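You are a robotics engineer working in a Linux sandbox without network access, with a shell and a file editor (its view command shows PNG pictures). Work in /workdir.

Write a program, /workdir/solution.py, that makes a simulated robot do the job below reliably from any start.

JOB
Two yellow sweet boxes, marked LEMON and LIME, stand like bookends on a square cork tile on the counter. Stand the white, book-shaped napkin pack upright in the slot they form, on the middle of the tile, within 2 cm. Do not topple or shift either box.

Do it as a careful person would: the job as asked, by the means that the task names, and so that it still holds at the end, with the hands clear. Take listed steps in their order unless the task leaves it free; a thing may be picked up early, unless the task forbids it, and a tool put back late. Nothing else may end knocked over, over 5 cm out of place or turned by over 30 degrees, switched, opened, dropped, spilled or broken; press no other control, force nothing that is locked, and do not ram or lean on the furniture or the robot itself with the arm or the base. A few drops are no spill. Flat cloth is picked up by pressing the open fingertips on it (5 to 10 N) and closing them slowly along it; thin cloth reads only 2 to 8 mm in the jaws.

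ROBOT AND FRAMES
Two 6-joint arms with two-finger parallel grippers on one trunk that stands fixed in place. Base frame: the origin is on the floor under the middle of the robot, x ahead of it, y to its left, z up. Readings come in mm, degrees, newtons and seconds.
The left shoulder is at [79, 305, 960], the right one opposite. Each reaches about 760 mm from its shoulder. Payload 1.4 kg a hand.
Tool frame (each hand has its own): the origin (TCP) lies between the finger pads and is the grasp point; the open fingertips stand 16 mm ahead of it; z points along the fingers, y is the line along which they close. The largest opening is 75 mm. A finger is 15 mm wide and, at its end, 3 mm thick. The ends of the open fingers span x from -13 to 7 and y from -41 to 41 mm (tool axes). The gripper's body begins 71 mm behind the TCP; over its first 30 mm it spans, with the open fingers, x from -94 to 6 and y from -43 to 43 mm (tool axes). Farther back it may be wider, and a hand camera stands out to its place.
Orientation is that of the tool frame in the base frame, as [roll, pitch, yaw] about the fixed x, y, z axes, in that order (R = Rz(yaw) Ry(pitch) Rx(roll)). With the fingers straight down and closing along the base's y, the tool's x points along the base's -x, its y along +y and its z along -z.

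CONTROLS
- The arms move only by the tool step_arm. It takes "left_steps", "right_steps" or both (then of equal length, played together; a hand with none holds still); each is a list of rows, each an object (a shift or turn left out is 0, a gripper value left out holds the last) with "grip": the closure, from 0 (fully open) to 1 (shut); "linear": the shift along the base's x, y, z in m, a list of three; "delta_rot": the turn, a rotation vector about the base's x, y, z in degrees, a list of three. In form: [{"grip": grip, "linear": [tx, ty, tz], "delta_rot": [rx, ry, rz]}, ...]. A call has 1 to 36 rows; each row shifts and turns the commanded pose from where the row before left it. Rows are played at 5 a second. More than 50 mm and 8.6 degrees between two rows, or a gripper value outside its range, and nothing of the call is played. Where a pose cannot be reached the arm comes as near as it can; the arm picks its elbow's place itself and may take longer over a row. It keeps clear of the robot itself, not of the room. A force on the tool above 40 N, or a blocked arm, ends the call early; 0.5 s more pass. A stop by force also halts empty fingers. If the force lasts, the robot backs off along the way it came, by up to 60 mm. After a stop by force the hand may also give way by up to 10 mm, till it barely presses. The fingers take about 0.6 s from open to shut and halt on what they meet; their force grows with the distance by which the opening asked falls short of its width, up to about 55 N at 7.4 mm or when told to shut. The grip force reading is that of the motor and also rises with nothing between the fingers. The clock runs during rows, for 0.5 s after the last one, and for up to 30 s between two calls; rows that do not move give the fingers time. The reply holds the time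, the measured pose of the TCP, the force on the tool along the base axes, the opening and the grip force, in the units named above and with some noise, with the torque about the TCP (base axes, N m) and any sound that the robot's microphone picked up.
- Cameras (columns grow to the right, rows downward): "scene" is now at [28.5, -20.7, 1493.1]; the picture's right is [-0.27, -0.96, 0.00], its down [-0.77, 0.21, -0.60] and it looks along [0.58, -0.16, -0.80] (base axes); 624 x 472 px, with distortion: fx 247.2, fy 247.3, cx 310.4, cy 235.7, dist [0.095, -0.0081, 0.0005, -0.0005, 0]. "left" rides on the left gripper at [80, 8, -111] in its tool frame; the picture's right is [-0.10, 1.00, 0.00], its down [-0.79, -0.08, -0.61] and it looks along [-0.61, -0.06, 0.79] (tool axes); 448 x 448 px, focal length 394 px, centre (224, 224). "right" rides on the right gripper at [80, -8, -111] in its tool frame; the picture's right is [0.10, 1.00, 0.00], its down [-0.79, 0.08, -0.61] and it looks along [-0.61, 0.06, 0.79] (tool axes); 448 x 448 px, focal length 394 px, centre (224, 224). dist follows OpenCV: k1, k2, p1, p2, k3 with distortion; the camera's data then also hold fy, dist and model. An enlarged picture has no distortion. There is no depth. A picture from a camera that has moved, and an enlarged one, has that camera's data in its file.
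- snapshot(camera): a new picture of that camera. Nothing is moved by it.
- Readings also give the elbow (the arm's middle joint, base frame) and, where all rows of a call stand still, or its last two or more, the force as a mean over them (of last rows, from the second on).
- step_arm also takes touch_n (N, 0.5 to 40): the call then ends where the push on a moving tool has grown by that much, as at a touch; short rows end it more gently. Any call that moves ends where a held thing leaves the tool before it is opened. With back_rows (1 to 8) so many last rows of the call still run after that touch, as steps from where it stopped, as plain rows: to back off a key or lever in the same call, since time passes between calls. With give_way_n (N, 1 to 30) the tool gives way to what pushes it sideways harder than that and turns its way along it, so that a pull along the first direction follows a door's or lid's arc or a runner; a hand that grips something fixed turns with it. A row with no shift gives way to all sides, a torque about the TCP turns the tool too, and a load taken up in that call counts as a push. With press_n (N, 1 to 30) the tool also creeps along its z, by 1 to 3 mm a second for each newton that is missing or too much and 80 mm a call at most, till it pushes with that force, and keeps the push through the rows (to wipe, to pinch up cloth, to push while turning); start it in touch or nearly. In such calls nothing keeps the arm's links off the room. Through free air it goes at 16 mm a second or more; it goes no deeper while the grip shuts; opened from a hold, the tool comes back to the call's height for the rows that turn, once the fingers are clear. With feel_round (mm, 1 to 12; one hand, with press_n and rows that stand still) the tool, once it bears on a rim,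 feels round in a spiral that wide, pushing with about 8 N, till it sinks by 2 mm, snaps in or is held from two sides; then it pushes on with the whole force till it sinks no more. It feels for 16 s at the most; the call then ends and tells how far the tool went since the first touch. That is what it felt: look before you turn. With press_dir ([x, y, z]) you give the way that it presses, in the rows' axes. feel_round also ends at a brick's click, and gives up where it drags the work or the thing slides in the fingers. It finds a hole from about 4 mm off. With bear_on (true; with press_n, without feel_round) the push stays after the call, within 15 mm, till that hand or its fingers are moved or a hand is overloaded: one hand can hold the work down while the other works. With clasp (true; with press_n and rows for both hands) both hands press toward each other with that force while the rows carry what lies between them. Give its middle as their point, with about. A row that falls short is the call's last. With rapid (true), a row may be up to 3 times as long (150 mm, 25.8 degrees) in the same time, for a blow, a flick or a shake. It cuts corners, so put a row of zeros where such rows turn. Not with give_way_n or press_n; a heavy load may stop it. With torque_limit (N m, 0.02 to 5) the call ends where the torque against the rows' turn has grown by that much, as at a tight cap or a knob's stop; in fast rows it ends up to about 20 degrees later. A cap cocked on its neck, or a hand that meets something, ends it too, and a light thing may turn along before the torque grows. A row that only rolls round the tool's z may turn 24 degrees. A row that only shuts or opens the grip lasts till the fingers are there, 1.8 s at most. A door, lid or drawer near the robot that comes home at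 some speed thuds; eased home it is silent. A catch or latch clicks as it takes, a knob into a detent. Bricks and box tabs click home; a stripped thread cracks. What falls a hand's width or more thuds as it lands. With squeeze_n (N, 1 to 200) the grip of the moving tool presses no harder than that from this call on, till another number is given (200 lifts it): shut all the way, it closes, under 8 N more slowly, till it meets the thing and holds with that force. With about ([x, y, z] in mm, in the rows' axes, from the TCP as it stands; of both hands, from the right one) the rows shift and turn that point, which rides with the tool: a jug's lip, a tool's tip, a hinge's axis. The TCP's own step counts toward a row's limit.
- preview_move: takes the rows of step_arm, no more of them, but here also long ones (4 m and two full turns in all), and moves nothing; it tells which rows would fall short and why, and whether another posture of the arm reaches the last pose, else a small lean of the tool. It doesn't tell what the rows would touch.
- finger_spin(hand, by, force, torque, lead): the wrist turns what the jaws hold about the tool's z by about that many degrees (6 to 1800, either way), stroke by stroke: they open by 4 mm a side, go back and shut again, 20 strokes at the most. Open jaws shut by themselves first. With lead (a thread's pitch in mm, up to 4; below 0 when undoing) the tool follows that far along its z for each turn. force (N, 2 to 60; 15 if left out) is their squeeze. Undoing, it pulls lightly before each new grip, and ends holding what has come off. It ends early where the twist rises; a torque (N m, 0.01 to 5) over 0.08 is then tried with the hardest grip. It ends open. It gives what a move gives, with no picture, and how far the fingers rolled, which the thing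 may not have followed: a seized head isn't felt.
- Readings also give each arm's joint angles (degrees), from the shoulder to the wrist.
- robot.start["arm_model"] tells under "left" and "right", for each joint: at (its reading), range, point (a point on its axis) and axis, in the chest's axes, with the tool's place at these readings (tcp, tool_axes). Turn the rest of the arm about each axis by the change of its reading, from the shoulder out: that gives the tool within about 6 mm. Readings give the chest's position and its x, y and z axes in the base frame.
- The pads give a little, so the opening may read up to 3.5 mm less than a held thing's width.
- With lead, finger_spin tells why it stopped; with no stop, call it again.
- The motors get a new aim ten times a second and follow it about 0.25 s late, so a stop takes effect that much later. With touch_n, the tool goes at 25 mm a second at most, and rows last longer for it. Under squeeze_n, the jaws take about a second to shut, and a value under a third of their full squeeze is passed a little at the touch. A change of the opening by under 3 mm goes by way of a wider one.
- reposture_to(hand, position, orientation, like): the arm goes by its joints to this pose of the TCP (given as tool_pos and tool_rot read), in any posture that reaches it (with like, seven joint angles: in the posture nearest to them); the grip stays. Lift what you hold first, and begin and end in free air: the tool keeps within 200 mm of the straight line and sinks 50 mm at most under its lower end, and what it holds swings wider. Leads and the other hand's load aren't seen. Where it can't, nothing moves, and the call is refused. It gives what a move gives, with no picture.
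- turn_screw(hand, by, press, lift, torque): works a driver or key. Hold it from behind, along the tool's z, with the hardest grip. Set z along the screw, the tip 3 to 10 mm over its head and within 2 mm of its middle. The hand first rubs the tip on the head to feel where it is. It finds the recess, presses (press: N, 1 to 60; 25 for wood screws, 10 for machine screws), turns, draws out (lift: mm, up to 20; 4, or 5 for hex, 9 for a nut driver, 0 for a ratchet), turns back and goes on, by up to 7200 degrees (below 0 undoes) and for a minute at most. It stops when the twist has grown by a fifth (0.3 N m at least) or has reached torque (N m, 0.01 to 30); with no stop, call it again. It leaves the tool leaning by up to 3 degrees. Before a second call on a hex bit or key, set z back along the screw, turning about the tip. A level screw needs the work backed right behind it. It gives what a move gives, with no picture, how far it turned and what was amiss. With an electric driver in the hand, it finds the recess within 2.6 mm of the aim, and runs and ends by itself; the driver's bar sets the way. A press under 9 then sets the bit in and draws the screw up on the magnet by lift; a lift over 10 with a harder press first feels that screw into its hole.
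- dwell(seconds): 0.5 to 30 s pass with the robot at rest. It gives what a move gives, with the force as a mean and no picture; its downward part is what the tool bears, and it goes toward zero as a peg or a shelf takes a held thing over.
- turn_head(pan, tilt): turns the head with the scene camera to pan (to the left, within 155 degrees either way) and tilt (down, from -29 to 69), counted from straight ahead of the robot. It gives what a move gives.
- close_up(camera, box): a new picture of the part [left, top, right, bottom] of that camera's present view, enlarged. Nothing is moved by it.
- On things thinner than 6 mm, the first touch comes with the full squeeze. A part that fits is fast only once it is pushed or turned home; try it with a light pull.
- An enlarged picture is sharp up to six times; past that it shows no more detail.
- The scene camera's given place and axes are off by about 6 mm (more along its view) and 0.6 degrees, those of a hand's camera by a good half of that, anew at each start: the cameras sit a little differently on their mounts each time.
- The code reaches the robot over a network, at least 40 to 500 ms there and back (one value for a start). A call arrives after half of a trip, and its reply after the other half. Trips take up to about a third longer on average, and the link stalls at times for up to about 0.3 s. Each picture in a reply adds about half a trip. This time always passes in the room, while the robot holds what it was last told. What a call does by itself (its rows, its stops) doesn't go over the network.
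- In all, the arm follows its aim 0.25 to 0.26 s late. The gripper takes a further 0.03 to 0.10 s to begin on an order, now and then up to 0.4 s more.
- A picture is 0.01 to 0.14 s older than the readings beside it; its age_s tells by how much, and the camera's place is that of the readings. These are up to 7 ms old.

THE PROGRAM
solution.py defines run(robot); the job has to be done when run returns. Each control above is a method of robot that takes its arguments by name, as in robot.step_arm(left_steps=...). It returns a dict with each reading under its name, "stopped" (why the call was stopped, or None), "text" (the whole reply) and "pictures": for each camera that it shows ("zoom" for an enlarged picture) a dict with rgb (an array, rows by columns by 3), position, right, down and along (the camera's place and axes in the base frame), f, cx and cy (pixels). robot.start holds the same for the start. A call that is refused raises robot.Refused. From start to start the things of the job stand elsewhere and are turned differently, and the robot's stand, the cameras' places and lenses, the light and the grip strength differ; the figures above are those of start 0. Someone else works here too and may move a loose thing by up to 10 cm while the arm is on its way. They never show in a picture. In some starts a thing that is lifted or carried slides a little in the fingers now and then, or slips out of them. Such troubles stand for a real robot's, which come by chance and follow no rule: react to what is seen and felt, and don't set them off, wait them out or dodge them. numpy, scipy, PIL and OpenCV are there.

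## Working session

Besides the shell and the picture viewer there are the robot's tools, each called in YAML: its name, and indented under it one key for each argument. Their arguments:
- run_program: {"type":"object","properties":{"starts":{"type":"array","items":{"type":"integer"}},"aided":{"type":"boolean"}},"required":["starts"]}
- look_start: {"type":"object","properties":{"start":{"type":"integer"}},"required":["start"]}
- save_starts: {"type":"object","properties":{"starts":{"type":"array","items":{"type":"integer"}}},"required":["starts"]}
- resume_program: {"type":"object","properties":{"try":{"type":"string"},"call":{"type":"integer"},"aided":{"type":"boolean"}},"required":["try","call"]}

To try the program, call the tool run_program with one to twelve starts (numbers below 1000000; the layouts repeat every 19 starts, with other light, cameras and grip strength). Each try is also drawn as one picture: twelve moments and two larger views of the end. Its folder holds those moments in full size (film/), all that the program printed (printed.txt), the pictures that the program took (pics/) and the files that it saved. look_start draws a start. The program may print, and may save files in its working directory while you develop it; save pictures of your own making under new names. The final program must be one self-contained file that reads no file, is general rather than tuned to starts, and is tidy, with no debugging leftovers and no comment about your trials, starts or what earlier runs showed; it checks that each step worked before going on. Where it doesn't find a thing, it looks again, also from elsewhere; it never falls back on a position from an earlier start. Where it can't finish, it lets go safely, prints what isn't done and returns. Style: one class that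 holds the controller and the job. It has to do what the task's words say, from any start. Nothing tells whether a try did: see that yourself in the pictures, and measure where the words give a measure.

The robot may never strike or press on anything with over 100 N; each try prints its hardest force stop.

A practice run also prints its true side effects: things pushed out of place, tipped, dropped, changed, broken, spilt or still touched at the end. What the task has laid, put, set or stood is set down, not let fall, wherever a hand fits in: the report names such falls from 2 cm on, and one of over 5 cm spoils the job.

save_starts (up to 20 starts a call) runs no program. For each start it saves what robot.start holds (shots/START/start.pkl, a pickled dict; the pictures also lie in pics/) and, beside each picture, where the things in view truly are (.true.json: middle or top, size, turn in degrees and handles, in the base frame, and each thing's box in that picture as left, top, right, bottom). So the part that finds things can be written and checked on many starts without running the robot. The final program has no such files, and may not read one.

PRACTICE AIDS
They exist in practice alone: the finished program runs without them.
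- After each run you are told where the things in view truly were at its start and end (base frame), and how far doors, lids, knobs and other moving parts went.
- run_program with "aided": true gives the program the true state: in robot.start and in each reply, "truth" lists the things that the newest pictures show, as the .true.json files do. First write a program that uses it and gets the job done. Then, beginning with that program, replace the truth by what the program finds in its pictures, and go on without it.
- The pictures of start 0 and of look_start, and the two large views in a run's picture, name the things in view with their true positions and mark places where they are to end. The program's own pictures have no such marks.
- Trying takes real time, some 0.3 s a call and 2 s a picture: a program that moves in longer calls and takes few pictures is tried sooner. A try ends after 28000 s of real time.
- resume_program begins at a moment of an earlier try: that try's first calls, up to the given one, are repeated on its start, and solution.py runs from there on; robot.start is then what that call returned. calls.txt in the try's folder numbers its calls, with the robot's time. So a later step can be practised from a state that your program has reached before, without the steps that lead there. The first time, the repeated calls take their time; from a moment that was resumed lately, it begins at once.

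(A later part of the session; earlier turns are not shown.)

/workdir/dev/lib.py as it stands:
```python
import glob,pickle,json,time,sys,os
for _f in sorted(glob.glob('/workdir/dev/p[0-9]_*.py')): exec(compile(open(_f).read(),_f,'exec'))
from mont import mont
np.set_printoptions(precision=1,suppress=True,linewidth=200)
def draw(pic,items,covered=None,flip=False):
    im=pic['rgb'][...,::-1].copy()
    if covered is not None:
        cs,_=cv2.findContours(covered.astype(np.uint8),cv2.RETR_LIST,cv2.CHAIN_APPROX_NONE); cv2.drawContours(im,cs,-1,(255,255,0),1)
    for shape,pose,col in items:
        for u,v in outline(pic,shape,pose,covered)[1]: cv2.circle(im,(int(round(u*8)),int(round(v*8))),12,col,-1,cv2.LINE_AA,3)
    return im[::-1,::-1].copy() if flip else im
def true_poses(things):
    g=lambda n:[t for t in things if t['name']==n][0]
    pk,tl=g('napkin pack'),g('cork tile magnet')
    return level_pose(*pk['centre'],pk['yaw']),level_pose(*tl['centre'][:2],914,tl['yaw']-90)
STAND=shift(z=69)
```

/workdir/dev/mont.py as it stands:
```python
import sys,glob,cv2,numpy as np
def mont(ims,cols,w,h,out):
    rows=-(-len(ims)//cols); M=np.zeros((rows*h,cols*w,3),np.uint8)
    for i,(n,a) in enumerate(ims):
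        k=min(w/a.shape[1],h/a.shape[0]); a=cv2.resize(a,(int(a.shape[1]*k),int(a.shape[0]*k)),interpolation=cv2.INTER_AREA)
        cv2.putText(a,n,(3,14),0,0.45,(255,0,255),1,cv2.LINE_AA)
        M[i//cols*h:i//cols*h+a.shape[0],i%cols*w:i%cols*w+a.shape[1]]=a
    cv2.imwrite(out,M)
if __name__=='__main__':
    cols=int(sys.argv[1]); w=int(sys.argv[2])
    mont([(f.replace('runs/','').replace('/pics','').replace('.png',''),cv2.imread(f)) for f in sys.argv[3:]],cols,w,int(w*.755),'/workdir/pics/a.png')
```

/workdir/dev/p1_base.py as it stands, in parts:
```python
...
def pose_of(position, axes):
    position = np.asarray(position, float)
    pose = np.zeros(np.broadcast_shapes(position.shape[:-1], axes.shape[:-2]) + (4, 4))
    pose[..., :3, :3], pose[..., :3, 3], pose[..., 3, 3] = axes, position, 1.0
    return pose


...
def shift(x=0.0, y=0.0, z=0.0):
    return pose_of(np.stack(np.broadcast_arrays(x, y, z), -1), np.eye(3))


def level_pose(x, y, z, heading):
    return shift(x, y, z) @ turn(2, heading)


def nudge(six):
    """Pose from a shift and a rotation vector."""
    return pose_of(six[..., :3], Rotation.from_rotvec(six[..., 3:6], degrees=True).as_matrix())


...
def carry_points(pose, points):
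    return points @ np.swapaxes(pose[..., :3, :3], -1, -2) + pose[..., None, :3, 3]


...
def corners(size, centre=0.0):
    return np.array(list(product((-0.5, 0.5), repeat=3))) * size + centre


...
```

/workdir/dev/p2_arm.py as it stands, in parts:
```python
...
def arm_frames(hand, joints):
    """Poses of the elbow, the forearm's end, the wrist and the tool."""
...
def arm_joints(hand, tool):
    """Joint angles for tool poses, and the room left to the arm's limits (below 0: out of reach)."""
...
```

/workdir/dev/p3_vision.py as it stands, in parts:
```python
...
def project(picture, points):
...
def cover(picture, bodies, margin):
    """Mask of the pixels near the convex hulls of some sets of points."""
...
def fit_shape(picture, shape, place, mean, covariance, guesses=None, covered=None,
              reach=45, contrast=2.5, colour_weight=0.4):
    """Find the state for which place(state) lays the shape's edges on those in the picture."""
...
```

run_program:
  starts: [17,36,55]
  aided: true

```text
start 17: the program ran to its end; ended at 89 s after 64 calls; force stops 0; side effects: none; picture: runs/005_start17/film.png
truly, at the start (base frame, mm): napkin pack middle [607.0, 203.0, 983.0], turned -180.0 degrees; cork tile magnet middle [626.0, -149.0, 922.0], turned -83.0 degrees; sweet box middle [626.0, -83.0, 965.0], turned -173.0 degrees; sweet box middle [634.0, -209.0, 965.0], turned -173.0 degrees; door release button middle [574.0, -346.0, 956.0], slid to -0.0 (shut 0.0, open 5.0); top kitchen chest drawer middle [694.0, 204.0, 784.0], slid to 0.0 (shut 0.0, open 455.0); corner cupboard door middle [504.0, -397.0, 512.0], turned to 0.0 degrees (shut 0.0, open 108.0)
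truly, at the end (base frame, mm): napkin pack middle [607.0, 203.0, 983.0], turned -180.0 degrees; cork tile magnet middle [626.0, -149.0, 922.0], turned -83.0 degrees; sweet box middle [626.0, -83.0, 965.0], turned -173.0 degrees; sweet box middle [634.0, -209.0, 965.0], turned -173.0 degrees; one minute key middle [553.0, -348.0, 1050.0], slid to -0.0 (shut 0.0, open 2.0); melt key middle [553.0, -348.0, 1064.0], slid to -0.0 (shut 0.0, open 2.0); three key middle [552.0, -348.0, 1030.0], slid to -0.0 (shut 0.0, open 2.0); veg key middle [553.0, -348.0, 1078.0], slid to -0.0 (shut 0.0, open 2.0); six key middle [552.0, -348.0, 1016.0], slid to -0.0 (shut 0.0, open 2.0); pizza key middle [553.0, -348.0, 1092.0], slid to -0.0 (shut 0.0, open 2.0); nine key middle [552.0, -348.0, 1000.0], slid to -0.0 (shut 0.0, open 2.0); thirty second key middle [574.0, -348.0, 1050.0], slid to -0.0 (shut 0.0, open 2.0); soften key middle [574.0, -348.0, 1064.0], slid to -0.0 (shut 0.0, open 2.0); two key middle [574.0, -348.0, 1030.0], slid to -0.0 (shut 0.0, open 2.0); plate key middle [574.0, -348.0, 1078.0], slid to -0.0 (shut 0.0, open 2.0); five key middle [573.0, -348.0, 1016.0], slid to -0.0 (shut 0.0, open 2.0)
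truly, parts that move: door release button slides from 0 (shut) to 5 (open) mm: -0 at the start, -0 to -0 on the way, -0 at the end; top kitchen chest drawer slides from 0 (shut) to 455 (open) mm: 0 at the start, 0 to 0 on the way, 0 at the end; corner cupboard door turns from 0 (shut) to 108 (open) degrees: 0 at the start, 0 to 0 on the way, 0 at the end; one minute key slides from 0 (shut) to 2 (open) mm: -0 at the start, -0 to -0 on the way, -0 at the end; melt key slides from 0 (shut) to 2 (open) mm: -0 at the start, -0 to -0 on the way, -0 at the end; three key slides from 0 (shut) to 2 (open) mm: -0 at the start, -0 to -0 on the way, -0 at the end; veg key slides from 0 (shut) to 2 (open) mm: -0 at the start, -0 to -0 on the way, -0 at the end; six key slides from 0 (shut) to 2 (open) mm: -0 at the start, -0 to -0 on the way, -0 at the end

start 36: the program ran to its end; ended at 98 s after 64 calls; force stops 0; side effects: none; picture: runs/005_start36/film.png
truly, at the start (base frame, mm): napkin pack middle [607.0, 203.0, 983.0], turned -180.0 degrees; cork tile magnet middle [626.0, -149.0, 922.0], turned -83.0 degrees; sweet box middle [626.0, -83.0, 965.0], turned -173.0 degrees; sweet box middle [634.0, -209.0, 965.0], turned -173.0 degrees; door release button middle [574.0, -346.0, 956.0], slid to -0.0 (shut 0.0, open 5.0); top kitchen chest drawer middle [694.0, 204.0, 784.0], slid to 0.0 (shut 0.0, open 455.0); corner cupboard door middle [504.0, -397.0, 512.0], turned to 0.0 degrees (shut 0.0, open 108.0)
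truly, at the end (base frame, mm): napkin pack middle [607.0, 203.0, 983.0], turned -180.0 degrees; cork tile magnet middle [626.0, -149.0, 922.0], turned -83.0 degrees; sweet box middle [626.0, -83.0, 965.0], turned -173.0 degrees; sweet box middle [634.0, -209.0, 965.0], turned -173.0 degrees; one minute key middle [553.0, -348.0, 1050.0], slid to -0.0 (shut 0.0, open 2.0); melt key middle [553.0, -348.0, 1064.0], slid to -0.0 (shut 0.0, open 2.0); three key middle [552.0, -348.0, 1030.0], slid to -0.0 (shut 0.0, open 2.0); veg key middle [553.0, -348.0, 1078.0], slid to -0.0 (shut 0.0, open 2.0); pizza key middle [553.0, -348.0, 1092.0], slid to -0.0 (shut 0.0, open 2.0); six key middle [552.0, -348.0, 1016.0], slid to -0.0 (shut 0.0, open 2.0); nine key middle [552.0, -348.0, 1000.0], slid to -0.0 (shut 0.0, open 2.0); thirty second key middle [574.0, -348.0, 1050.0], slid to -0.0 (shut 0.0, open 2.0); soften key middle [574.0, -348.0, 1064.0], slid to -0.0 (shut 0.0, open 2.0); two key middle [574.0, -348.0, 1030.0], slid to -0.0 (shut 0.0, open 2.0); plate key middle [574.0, -348.0, 1078.0], slid to -0.0 (shut 0.0, open 2.0); potato key middle [574.0, -348.0, 1092.0], slid to -0.0 (shut 0.0, open 2.0)
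truly, parts that move: door release button slides from 0 (shut) to 5 (open) mm: -0 at the start, -0 to -0 on the way, -0 at the end; top kitchen chest drawer slides from 0 (shut) to 455 (open) mm: 0 at the start, 0 to 0 on the way, 0 at the end; corner cupboard door turns from 0 (shut) to 108 (open) degrees: 0 at the start, 0 to 0 on the way, 0 at the end; one minute key slides from 0 (shut) to 2 (open) mm: -0 at the start, -0 to -0 on the way, -0 at the end; melt key slides from 0 (shut) to 2 (open) mm: -0 at the start, -0 to -0 on the way, -0 at the end; three key slides from 0 (shut) to 2 (open) mm: -0 at the start, -0 to -0 on the way, -0 at the end; veg key slides from 0 (shut) to 2 (open) mm: -0 at the start, -0 to -0 on the way, -0 at the end; six key slides from 0 (shut) to 2 (open) mm: -0 at the start, -0 to -0 on the way, -0 at the end

start 55: the program ran to its end; ended at 96 s after 64 calls; force stops 0; side effects: none; picture: runs/005_start55/film.png
truly, at the start (base frame, mm): napkin pack middle [607.0, 203.0, 983.0], turned -180.0 degrees; cork tile magnet middle [626.0, -149.0, 922.0], turned -83.0 degrees; sweet box middle [626.0, -83.0, 965.0], turned -173.0 degrees; sweet box middle [634.0, -209.0, 965.0], turned -173.0 degrees; door release button middle [574.0, -346.0, 956.0], slid to -0.0 (shut 0.0, open 5.0); top kitchen chest drawer middle [694.0, 204.0, 784.0], slid to 0.0 (shut 0.0, open 455.0); corner cupboard door middle [504.0, -397.0, 512.0], turned to 0.0 degrees (shut 0.0, open 108.0)
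truly, at the end (base frame, mm): napkin pack middle [607.0, 203.0, 983.0], turned -180.0 degrees; cork tile magnet middle [626.0, -149.0, 922.0], turned -83.0 degrees; sweet box middle [626.0, -83.0, 965.0], turned -173.0 degrees; sweet box middle [634.0, -209.0, 965.0], turned -173.0 degrees; one minute key middle [553.0, -348.0, 1050.0], slid to -0.0 (shut 0.0, open 2.0); melt key middle [553.0, -348.0, 1064.0], slid to -0.0 (shut 0.0, open 2.0); veg key middle [553.0, -348.0, 1078.0], slid to -0.0 (shut 0.0, open 2.0); three key middle [552.0, -348.0, 1030.0], slid to -0.0 (shut 0.0, open 2.0); pizza key middle [553.0, -348.0, 1092.0], slid to -0.0 (shut 0.0, open 2.0); six key middle [552.0, -348.0, 1016.0], slid to -0.0 (shut 0.0, open 2.0); nine key middle [552.0, -348.0, 1000.0], slid to -0.0 (shut 0.0, open 2.0); start key middle [552.0, -348.0, 985.0], slid to -0.0 (shut 0.0, open 2.0); thirty second key middle [574.0, -348.0, 1050.0], slid to -0.0 (shut 0.0, open 2.0); soften key middle [574.0, -348.0, 1064.0], slid to -0.0 (shut 0.0, open 2.0); plate key middle [574.0, -348.0, 1078.0], slid to -0.0 (shut 0.0, open 2.0); two key middle [574.0, -348.0, 1030.0], slid to -0.0 (shut 0.0, open 2.0)
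truly, parts that move: door release button slides from 0 (shut) to 5 (open) mm: -0 at the start, -0 to -0 on the way, -0 at the end; top kitchen chest drawer slides from 0 (shut) to 455 (open) mm: 0 at the start, 0 to 0 on the way, 0 at the end; corner cupboard door turns from 0 (shut) to 108 (open) degrees: 0 at the start, 0 to 0 on the way, 0 at the end; one minute key slides from 0 (shut) to 2 (open) mm: -0 at the start, -0 to -0 on the way, -0 at the end; melt key slides from 0 (shut) to 2 (open) mm: -0 at the start, -0 to -0 on the way, -0 at the end; three key slides from 0 (shut) to 2 (open) mm: -0 at the start, -0 to -0 on the way, -0 at the end; veg key slides from 0 (shut) to 2 (open) mm: -0 at the start, -0 to -0 on the way, -0 at the end; six key slides from 0 (shut) to 2 (open) mm: -0 at the start, -0 to -0 on the way, -0 at the end
```

```bash
cd /workdir/dev; cat > t_cal.py <<'E'
from lib import *
def rd(st,h): return pose_of(st[h+'_tool_pos'],Rotation.from_euler('xyz',st[h+'_tool_rot'],degrees=True).as_matrix())
def fingers(w):
    f=np.array([[7,0,16],[-7,0,16],[7,3,16],[-7,3,16],[0,0,-50],[-88,0,-50],[0,22,-50],[-88,22,-50]],float)+[0,w/2,0]
    return [f,f*[1,-1,1],corners(np.array([100,86,30]),[-44,0,-86])]
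if __name__=='__main__':
  ims=[];D=[]
  for d in sorted(glob.glob('/workdir/runs/005_*')):
    L=pickle.load(open(d+'/log.pkl','rb'))
    P,S=true_poses([r for t,r,_ in L if t=='scene'][0]['truth'])
    for tag,r,st in L:
        if tag=='side' and len(ims)<4:
            h='left' if len(ims)<2 else 'right'; pic=r['pictures']['zoom']; T=rd(st,h)
            ims.append((h,draw(pic,[],cover(pic,[carry_points(T,f) for f in fingers(75)+[corners(np.array([4,4,4]),[80,8*SIDES[h],-111])]],0))))
        if tag!='cal': continue
        h,pic=list(r['pictures'].items())[0]; T=rd(st,h)
        cov=cover(pic,[carry_points(T,f) for f in fingers(75)],8)
        f=fit_shape(pic,SLOT,lambda x:T@inverse(T@nudge(x))@S,np.zeros(6),np.diag(np.array([12,12,12,5,5,5.])**2),covered=cov,reach=90)
        D.append((d,h,T,f.state,f.covariance,f.quality))
        if len(D)%12==5 and len(ims)<6: ims.append((h,draw(pic,[(SLOT,f.pose,(255,0,0))],cov,True)))
  for x in D[:24:2]: print(x[1],arm_joints(x[1],x[2])[0],x[3],round(x[5],2))
  print(np.array([x[5] for x in D])*100//1)
  pickle.dump(D,open('cal.pkl','wb'))
  mont(ims,3,520,400,'/workdir/pics/a.png')
E
python t_cal.py
```

```text
left [-20.4 -13.4 109.   32.8 -14.8  10.8] [ -1.4  -8.7 -12.4  -1.1  -0.7  -3.4] 0.83
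left [-41.8 -13.9 103.1  41.8  16.2 -13.5] [ -2.1 -10.1 -11.6  -1.   -1.5  -3.5] 0.86
left [-37.1 -11.5 111.7  35.9  -1.6   1.5] [  2.6  -4.  -12.8  -0.7  -1.2  -3.2] 0.82
left [-39.2  16.6  70.6  41.1   8.3  -6.5] [  0.  -10.  -10.6  -1.   -1.3  -3. ] 0.86
left [-43.1  27.1  63.1  48.8  16.  -17.3] [  2.2 -10.8  -9.2  -0.5  -1.7  -3. ] 0.82
left [-58.9   8.4  83.2  39.   32.4 -24.8] [  2.1 -11.9 -11.2  -0.7  -1.9  -3.4] 0.88
right [  4.2  -3.2  95.7  51.5  25.1 -30.7] [-1.1  3.  -3.9  2.   0.3 -2.9] 0.86
right [  5.1 -11.4 117.8  21.8  21.1 -15.5] [-1.1  3.  -4.4  1.7 -0.3 -2.9] 0.85
right [ 18.9 -19.5 100.1  54.    3.7  -3.9] [-1.8  3.6 -5.2  2.  -0.8 -2.5] 0.9
right [ 39.5 -16.2 125.   16.5 -27.2  17.6] [-0.7  2.1 -7.   1.2 -1.4 -2.1] 0.88
right [ 44.5  -1.2 100.9  49.9 -29.6  39.1] [ 1.1  1.7 -6.3  0.4 -1.8 -1.9] 0.86
right [ 46.   -6.8 105.3  40.8 -29.   28.9] [ 0.4  2.5 -7.4  0.7 -1.7 -1.9] 0.87
[83. 81. 86. 82. 82. 82. 85. 86. 82. 83. 88. 85. 86. 89. 85. 85. 90. 79. 87. 86. 85. 87. 87. 81. 82. 80. 85. 81. 82. 82. 83. 85. 80. 84. 87. 85. 86. 88. 83. 83. 91. 79. 86. 83. 84. 81. 85. 79. 84.
 81. 85. 83. 83. 81. 84. 86. 79. 84. 88. 85. 85. 86. 81. 82. 89. 79. 86. 83. 85. 80. 86. 75.]
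```

View /workdir/pics/a.png

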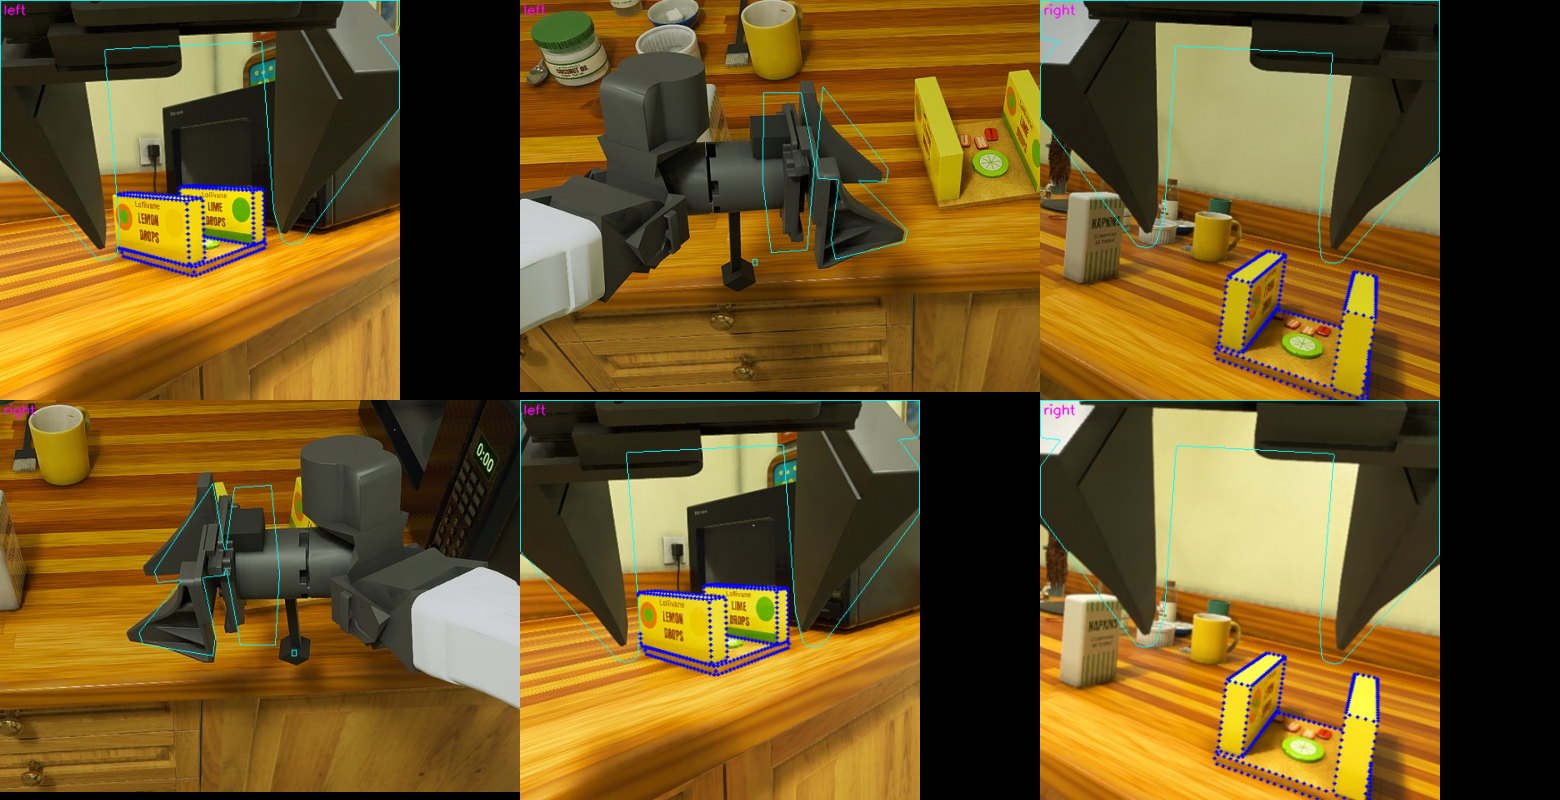

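```bash
cd /workdir/dev; cat > t_cal2.py <<'E'
from lib import *
from scipy.optimize import least_squares
D=pickle.load(open('cal.pkl','rb'))
for k in range(0,len(D),12):
    G=D[k:k+12]; h=G[0][1]; C=shift(80,8*SIDES[h],-111)
    def res(x,raw=False):
        o=[]
        for _,_,T,st,cov,q in G:
            j=arm_joints(h,T)[0]
            M=shift(626,-149,0)@level_pose(*x[12:16])@shift(-626,149,0)@arm_frames(h,j+x[:6])[3]@C@nudge(x[6:12])@inverse(C)
            E=inverse(T)@M; e=np.r_[E[:3,3],Rotation.from_matrix(E[:3,:3]).as_rotvec(degrees=True)]-st
            o.append(e if raw else np.linalg.cholesky(inverse(cov+np.diag([.7,.7,.7,.2,.2,.2])**2)).T@e)
        return np.array(o) if raw else np.r_[np.ravel(o),x/np.array([1.5,1.5,1.5,3,3,4,2.5,2.5,2.5,.3,.3,.3,.5,.5,.5,.4])]
    r=least_squares(res,np.zeros(16))
    print(G[0][0][-7:],h,'dq',r.x[:6],'mount',r.x[6:12],'resid',res(r.x,True).std(0),'const',np.mean([g[3] for g in G],0),np.std([g[3] for g in G],0))
for s in range(6):
    d=pickle.load(open(f'/workdir/shots/{s}/start.pkl','rb'))
    T=pose_of(d['left_tool_pos'],Rotation.from_euler('xyz',d['left_tool_rot'],degrees=True).as_matrix()); p=d['pictures']['left']
    print((inverse(T)@np.r_[p['position'],1])[:3],100*T[:3,:3].T@p['along'],p['f'],end=' | ')
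print(arm_frames('left',arm_joints('left',T)[0])[3]-T)
ims=[]
for s in range(4):
  for h in('left','right'):
    d=pickle.load(open(f'/workdir/shots/{s}/start.pkl','rb'))
    T=pose_of(d[h+'_tool_pos'],Rotation.from_euler('xyz',d[h+'_tool_rot'],degrees=True).as_matrix()); p=d['pictures'][h]
    im=p['rgb'][...,::-1].copy()
    for u,v in project(p,carry_points(T,np.array([[7,39,16],[7,-39,16],[0,37.5,-50],[0,-37.5,-50],[-88,37.5,-50],[-88,-37.5,-50],[-15,0,-58.]]))): cv2.circle(im,(int(u),int(v)),3,(255,0,255),-1)
    ims.append((h,im))
mont(ims,4,380,380,'/workdir/pics/a.png')
E
python t_cal2.py
```

```text
start17 left dq [-0.6  0.5 -1.3  0.2  1.3 -3.7] mount [ 7.1 -4.  -8.   0.  -0.7  0.1] resid [1.4 3.  1.8 0.3 0.2 0.2] const [  1.2  -8.7 -10.5  -0.7  -1.4  -3.3] [1.8 3.7 1.5 0.4 0.5 0.3]
start17 right dq [ 1.1 -0.5  0.4 -1.  -1.6 -2.1] mount [ 2.4  0.3 -3.7  0.3  0.1 -0. ] resid [1.  1.3 1.1 0.3 0.1 0.1] const [ 0.7  2.6 -6.3  1.  -1.2 -2.2] [1.7 1.2 1.6 0.8 0.7 0.4]
start36 left dq [-0.8  0.4 -1.   0.3  1.4 -3.9] mount [ 6.9 -2.5 -7.9  0.  -0.6  0.1] resid [1.3 1.2 1.7 0.2 0.2 0.3] const [  2.3 -10.2 -11.3  -1.   -1.2  -3.6] [1.8 1.4 1.2 0.4 0.6 0.3]
start36 right dq [ 0.9 -0.6  0.4 -1.1 -1.4 -1.5] mount [-1.3  0.8  1.   0.2  0.2 -0. ] resid [1.2 1.4 1.  0.3 0.2 0.3] const [-3.7  3.5 -1.4  0.8 -1.2 -1.5] [1.7 1.3 1.4 0.9 0.7 0.5]
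start55 left dq [-0.5  0.4 -1.4  0.5  1.2 -3.5] mount [ 2.8  1.6 -4.1 -0.2 -0.3 -0.1] resid [1.5 1.8 1.8 0.3 0.2 0.3] const [-2.6 -2.5 -7.7 -1.  -0.9 -3.3] [1.9 1.7 1.5 0.5 0.5 0.3]
start55 right dq [ 1.  -0.5  0.2 -0.9 -1.6 -2.3] mount [ 0.7 -1.3 -2.9  0.1  0.1  0. ] resid [1.1 1.4 1.  0.3 0.2 0.2] const [-1.8  0.7 -5.9  0.9 -1.2 -2.3] [1.7 1.3 1.4 0.9 0.7 0.4]
[  80.2    7.8 -110.3] [-60.8  -5.8  79.2] 394.2 | [  80.6    8.  -110.3] [-60.9  -5.9  79.1] 394.2 | [  80.5    7.7 -110.5] [-61.   -6.1  79. ] 394.2 | [  80.6    8.1 -110.3] [-60.9  -6.   79.1] 394.2 | [  80.6    7.6 -110.2] [-60.9  -5.9  79.1] 394.2 | [  80.1    7.9 -110.3] [-60.9  -5.9  79.1] 394.2 | [[ 0.  0.  0.  0.]
 [ 0. -0.  0.  0.]
 [-0.  0.  0. -0.]
 [ 0.  0.  0.  0.]]
```

View /workdir/pics/a.png

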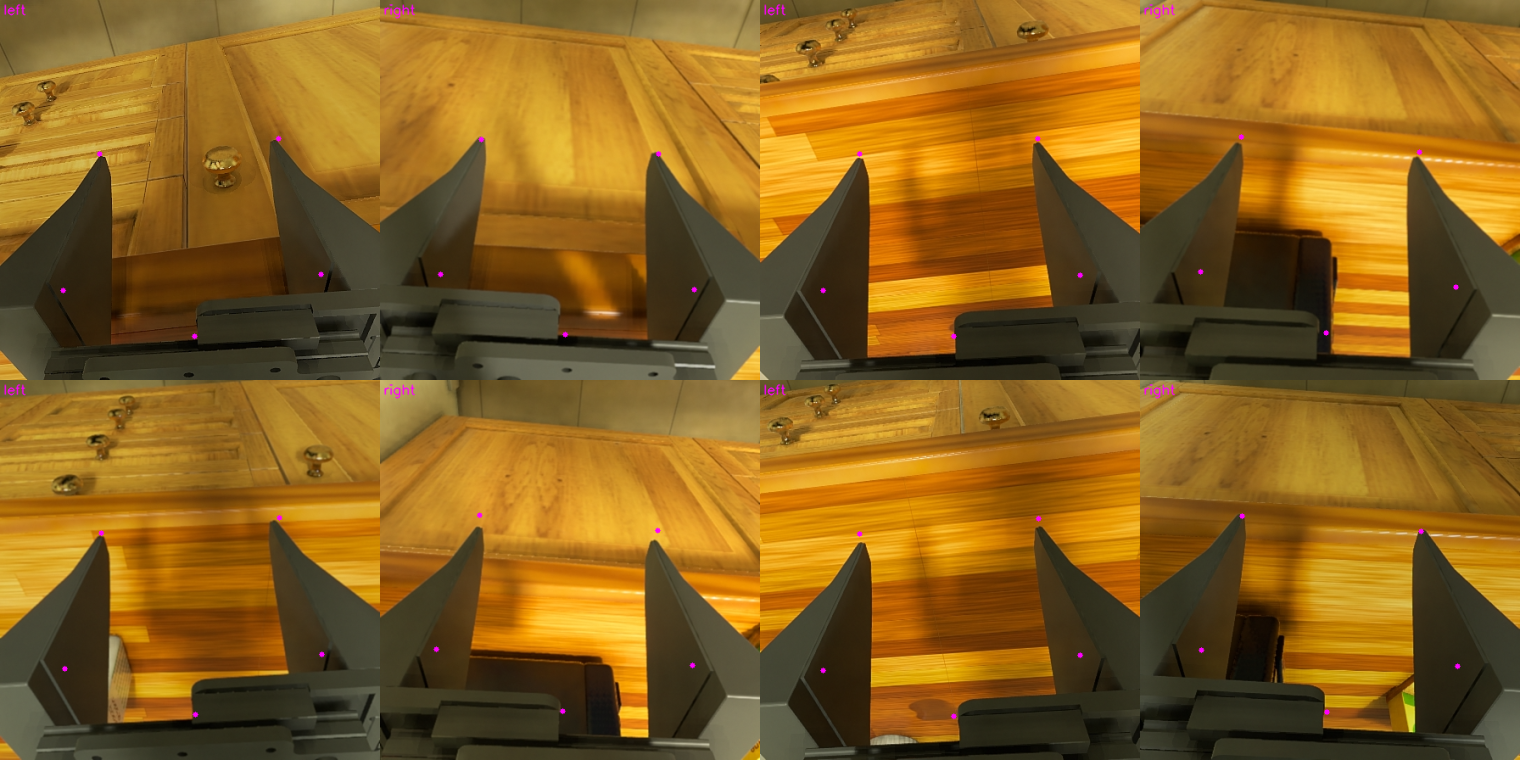

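```bash
cd /workdir/dev; cat > t_edge.py <<'E'
from lib import *
OFF={0:0,1:-50,2:0,3:-50,4:0,5:0,6:0,7:0,8:0,9:100,10:50,11:0,12:0,13:50,14:-50,15:0,16:50,17:100,18:0}
ims=[]
for d in sorted(glob.glob('/workdir/runs/00[45]_*')):
    s=int(d.split('start')[1]); L=pickle.load(open(d+'/log.pkl','rb')); pic=[r for t,r,_ in L if t=='scene'][0]['pictures']['scene']
    x,y=np.meshgrid(np.arange(520,200,-1.)+OFF[s%19],np.arange(200,-200,-2.),indexing='ij')
    uv=project(pic,np.stack([x,y,0*x+914],-1)).astype('f4'); im=cv2.remap(pic['rgb'],uv,None,1)
    pr=np.median(im,1); pl=np.full((len(pr),100,3),255,np.uint8)
    for c,col in enumerate([(255,0,0),(0,160,0),(0,0,255)]): cv2.polylines(pl,[np.c_[pr[:,c]/2.6,np.arange(len(pr))].astype('i4')],False,col)
    pl[180,:]=0
    ims.append((str(s),np.hstack([im,pl])[...,::-1].copy()))
mont(ims,5,300,320,'/workdir/pics/a.png')
E
python t_edge.py
```

```text
(no output)
```

View /workdir/pics/a.png

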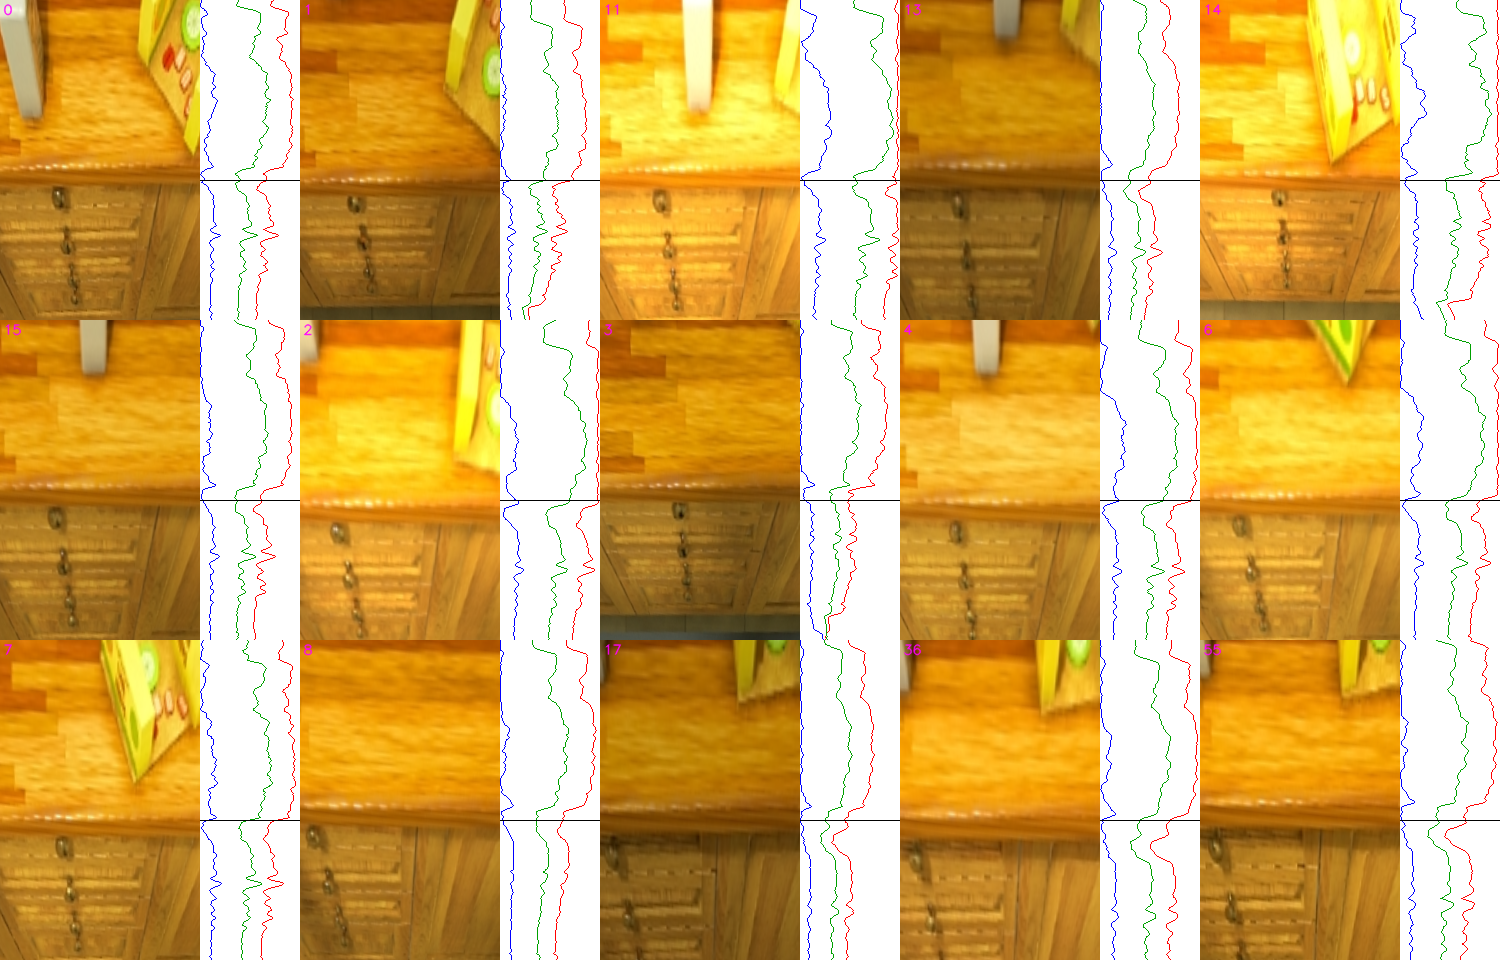

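```bash
cd /workdir && ls dev runs && cat dev/p1_base.py dev/p2_arm.py
```

```text
dev:
__pycache__
cal.pkl
geo.py
kin.py
lib.py
mont.py
p1_base.py
p2_arm.py
p3_vision.py
t_cal.py
t_cal2.py
t_edge.py
t_wide.py
t_zoom.py
xbase.py

runs:
002_start0
002_start14
003_start13
003_start16
003_start4
004_start0
004_start1
004_start11
004_start13
004_start14
004_start15
004_start2
004_start3
004_start4
004_start6
004_start7
004_start8
005_start17
005_start36
005_start55
"""Stand the napkin pack in the slot between the two sweet boxes.

The head camera finds the pack, the slot and the free room on the counter.  A
hand lines itself up with its own camera, grips the pack across its thickness,
carries it low and slides it into the slot like a book.  Where one arm cannot
reach both places, the pack is stood on the counter in between and taken anew.

Lengths are in mm and angles in degrees; poses are 4 x 4 matrices.
"""
from collections import namedtuple
from itertools import product

import cv2
import numpy as np
from scipy.spatial.transform import Rotation

UP = np.array([0.0, 0.0, 1.0])

# The things of the job.  The slot's frame lies on the counter under the middle
# of the tile, with x along the boxes and y from LEMON to LIME.
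COUNTER_Z = 914.0
PACK_SIZE = np.array([76.0, 48.0, 138.0])
PACK_ROUNDING = 6.0
BOX_SIZE = np.array([150.0, 28.0, 80.0])
LEMON_AT = np.array([-8.7, -65.0, 51.0])
LIME_AT = np.array([0.0, 60.0, 51.0])
TILE_SIZE = np.array([147.0, 158.0, 11.0])
TILE_TOP = 16.0


# ---------------------------------------------------------------- geometry

def unit(v):
    return v / np.maximum(np.linalg.norm(v, axis=-1, keepdims=True), 1e-9)


def dot(a, b):
    return np.sum(a * b, axis=-1)


def wrap(angle, period=360.0):
    return (angle + period / 2) % period - period / 2


def pose_of(position, axes):
    position = np.asarray(position, float)
    pose = np.zeros(np.broadcast_shapes(position.shape[:-1], axes.shape[:-2]) + (4, 4))
    pose[..., :3, :3], pose[..., :3, 3], pose[..., 3, 3] = axes, position, 1.0
    return pose


def turn(axis, angle):
    """Pose that turns about x, y or z (0, 1, 2)."""
    angle = np.radians(angle)
    i, j = (axis + 1) % 3, (axis + 2) % 3
    pose = np.zeros(np.shape(angle) + (4, 4)) + np.eye(4)
    pose[..., i, i] = pose[..., j, j] = np.cos(angle)
    pose[..., j, i], pose[..., i, j] = np.sin(angle), -np.sin(angle)
    return pose


def shift(x=0.0, y=0.0, z=0.0):
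    return pose_of(np.stack(np.broadcast_arrays(x, y, z), -1), np.eye(3))


def level_pose(x, y, z, heading):
    return shift(x, y, z) @ turn(2, heading)


def nudge(six):
    """Pose from a shift and a rotation vector."""
    return pose_of(six[..., :3], Rotation.from_rotvec(six[..., 3:6], degrees=True).as_matrix())


def turn_between(a, b):
    """Rotation vector, in base axes, that takes pose a to pose b."""
    return Rotation.from_matrix(b[:3, :3] @ a[:3, :3].T).as_rotvec(degrees=True)


def carry_points(pose, points):
    return points @ np.swapaxes(pose[..., :3, :3], -1, -2) + pose[..., None, :3, 3]


def heading_of(vector):
    return np.degrees(np.arctan2(vector[..., 1], vector[..., 0]))


def lean_of(pose):
    return np.degrees(np.arccos(min(1.0, abs(pose[2, 2]))))


def corners(size, centre=0.0):
    return np.array(list(product((-0.5, 0.5), repeat=3))) * size + centre


def lattice(size, counts, centre=0.0):
    lines = [np.linspace(-s / 2, s / 2, n) if n > 1 else [0.0] for s, n in zip(size, counts)]
    return np.array(list(product(*lines))) + centre


inverse = np.linalg.inv


# -------------------------------------------------------------------- arms
# Joints are counted alike on both arms: swing to the left, shoulder, elbow,
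# wrist pitch, wrist bend to the left, roll about the fingers.

SIDES = {"left": 1.0, "right": -1.0}
JOINT_RANGE = np.array([[-110, 110], [-75, 118], [2, 170], [-88, 88], [-88, 88], [-118, 118]], float)
UPPER_ARM, FOREARM, FOREARM_KINK, WRIST_LINK = 264.0, 252.2, 13.76, 74.0
WRIST_TO_TOOL = np.array([44.0, 0.0, 166.3])
OPEN_WIDTH = 75.0


def arm_base(hand):
    return np.array([60.0, 300.0 * SIDES[hand], 960.0])


def arm_frames(hand, joints):
    """Poses of the elbow, the forearm's end, the wrist and the tool."""
    q = np.moveaxis(joints, -1, 0)
    elbow = level_pose(*arm_base(hand), q[0]) @ shift(x=20.0) @ turn(1, q[1]) @ shift(z=UPPER_ARM)
    forearm = elbow @ turn(1, q[2] - FOREARM_KINK) @ shift(z=FOREARM)
    wrist = forearm @ turn(1, q[3] + FOREARM_KINK) @ shift(z=WRIST_LINK)
    return elbow, forearm, wrist, wrist @ turn(0, -q[4]) @ turn(2, q[5]) @ shift(*WRIST_TO_TOOL)


def arm_joints(hand, tool):
    """Joint angles for tool poses, and the room left to the arm's limits (below 0: out of reach)."""
    across, fingers = tool[..., :3, 0], tool[..., :3, 2]
    wrist = tool[..., :3, 3] - tool[..., :3, :3] @ WRIST_TO_TOOL - arm_base(hand)
    out = unit(wrist * [1, 1, 0])
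    left = np.cross(UP, out)
    slope = np.arctan2(dot(fingers, out), fingers[..., 2]) % (2 * np.pi)
    link = out * np.sin(slope)[..., None] + UP * np.cos(slope)[..., None]
    unrolled = np.cross(left, link)
    end = wrist - WRIST_LINK * link - 20.0 * out
    span = np.linalg.norm(end, axis=-1)
    shoulder = np.arctan2(dot(end, out), end[..., 2]) - np.arccos(np.clip(
        (span ** 2 + UPPER_ARM ** 2 - FOREARM ** 2) / (2 * span * UPPER_ARM), -1, 1))
    elbow = np.radians(FOREARM_KINK) + np.arccos(np.clip(
        (span ** 2 - UPPER_ARM ** 2 - FOREARM ** 2) / (2 * UPPER_ARM * FOREARM), -1, 1))
    joints = np.degrees(np.stack([
        np.arctan2(out[..., 1], out[..., 0]), shoulder, elbow, slope - shoulder - elbow,
        np.arcsin(np.clip(dot(fingers, left), -1, 1)),
        np.arctan2(dot(np.cross(unrolled, across), fingers), dot(unrolled, across))], -1))
    room = np.minimum(joints - JOINT_RANGE[:, 0], JOINT_RANGE[:, 1] - joints).min(-1)
    return joints, np.minimum(room, (UPPER_ARM + FOREARM - span) / 2)


def tool_pose(x, y, z, heading, pitch):
    """Tool pose with level jaws; pitch is 0 with the fingers down and 90 with them level."""
    return level_pose(x, y, z, heading) @ turn(1, 180.0 - np.asarray(pitch))
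```

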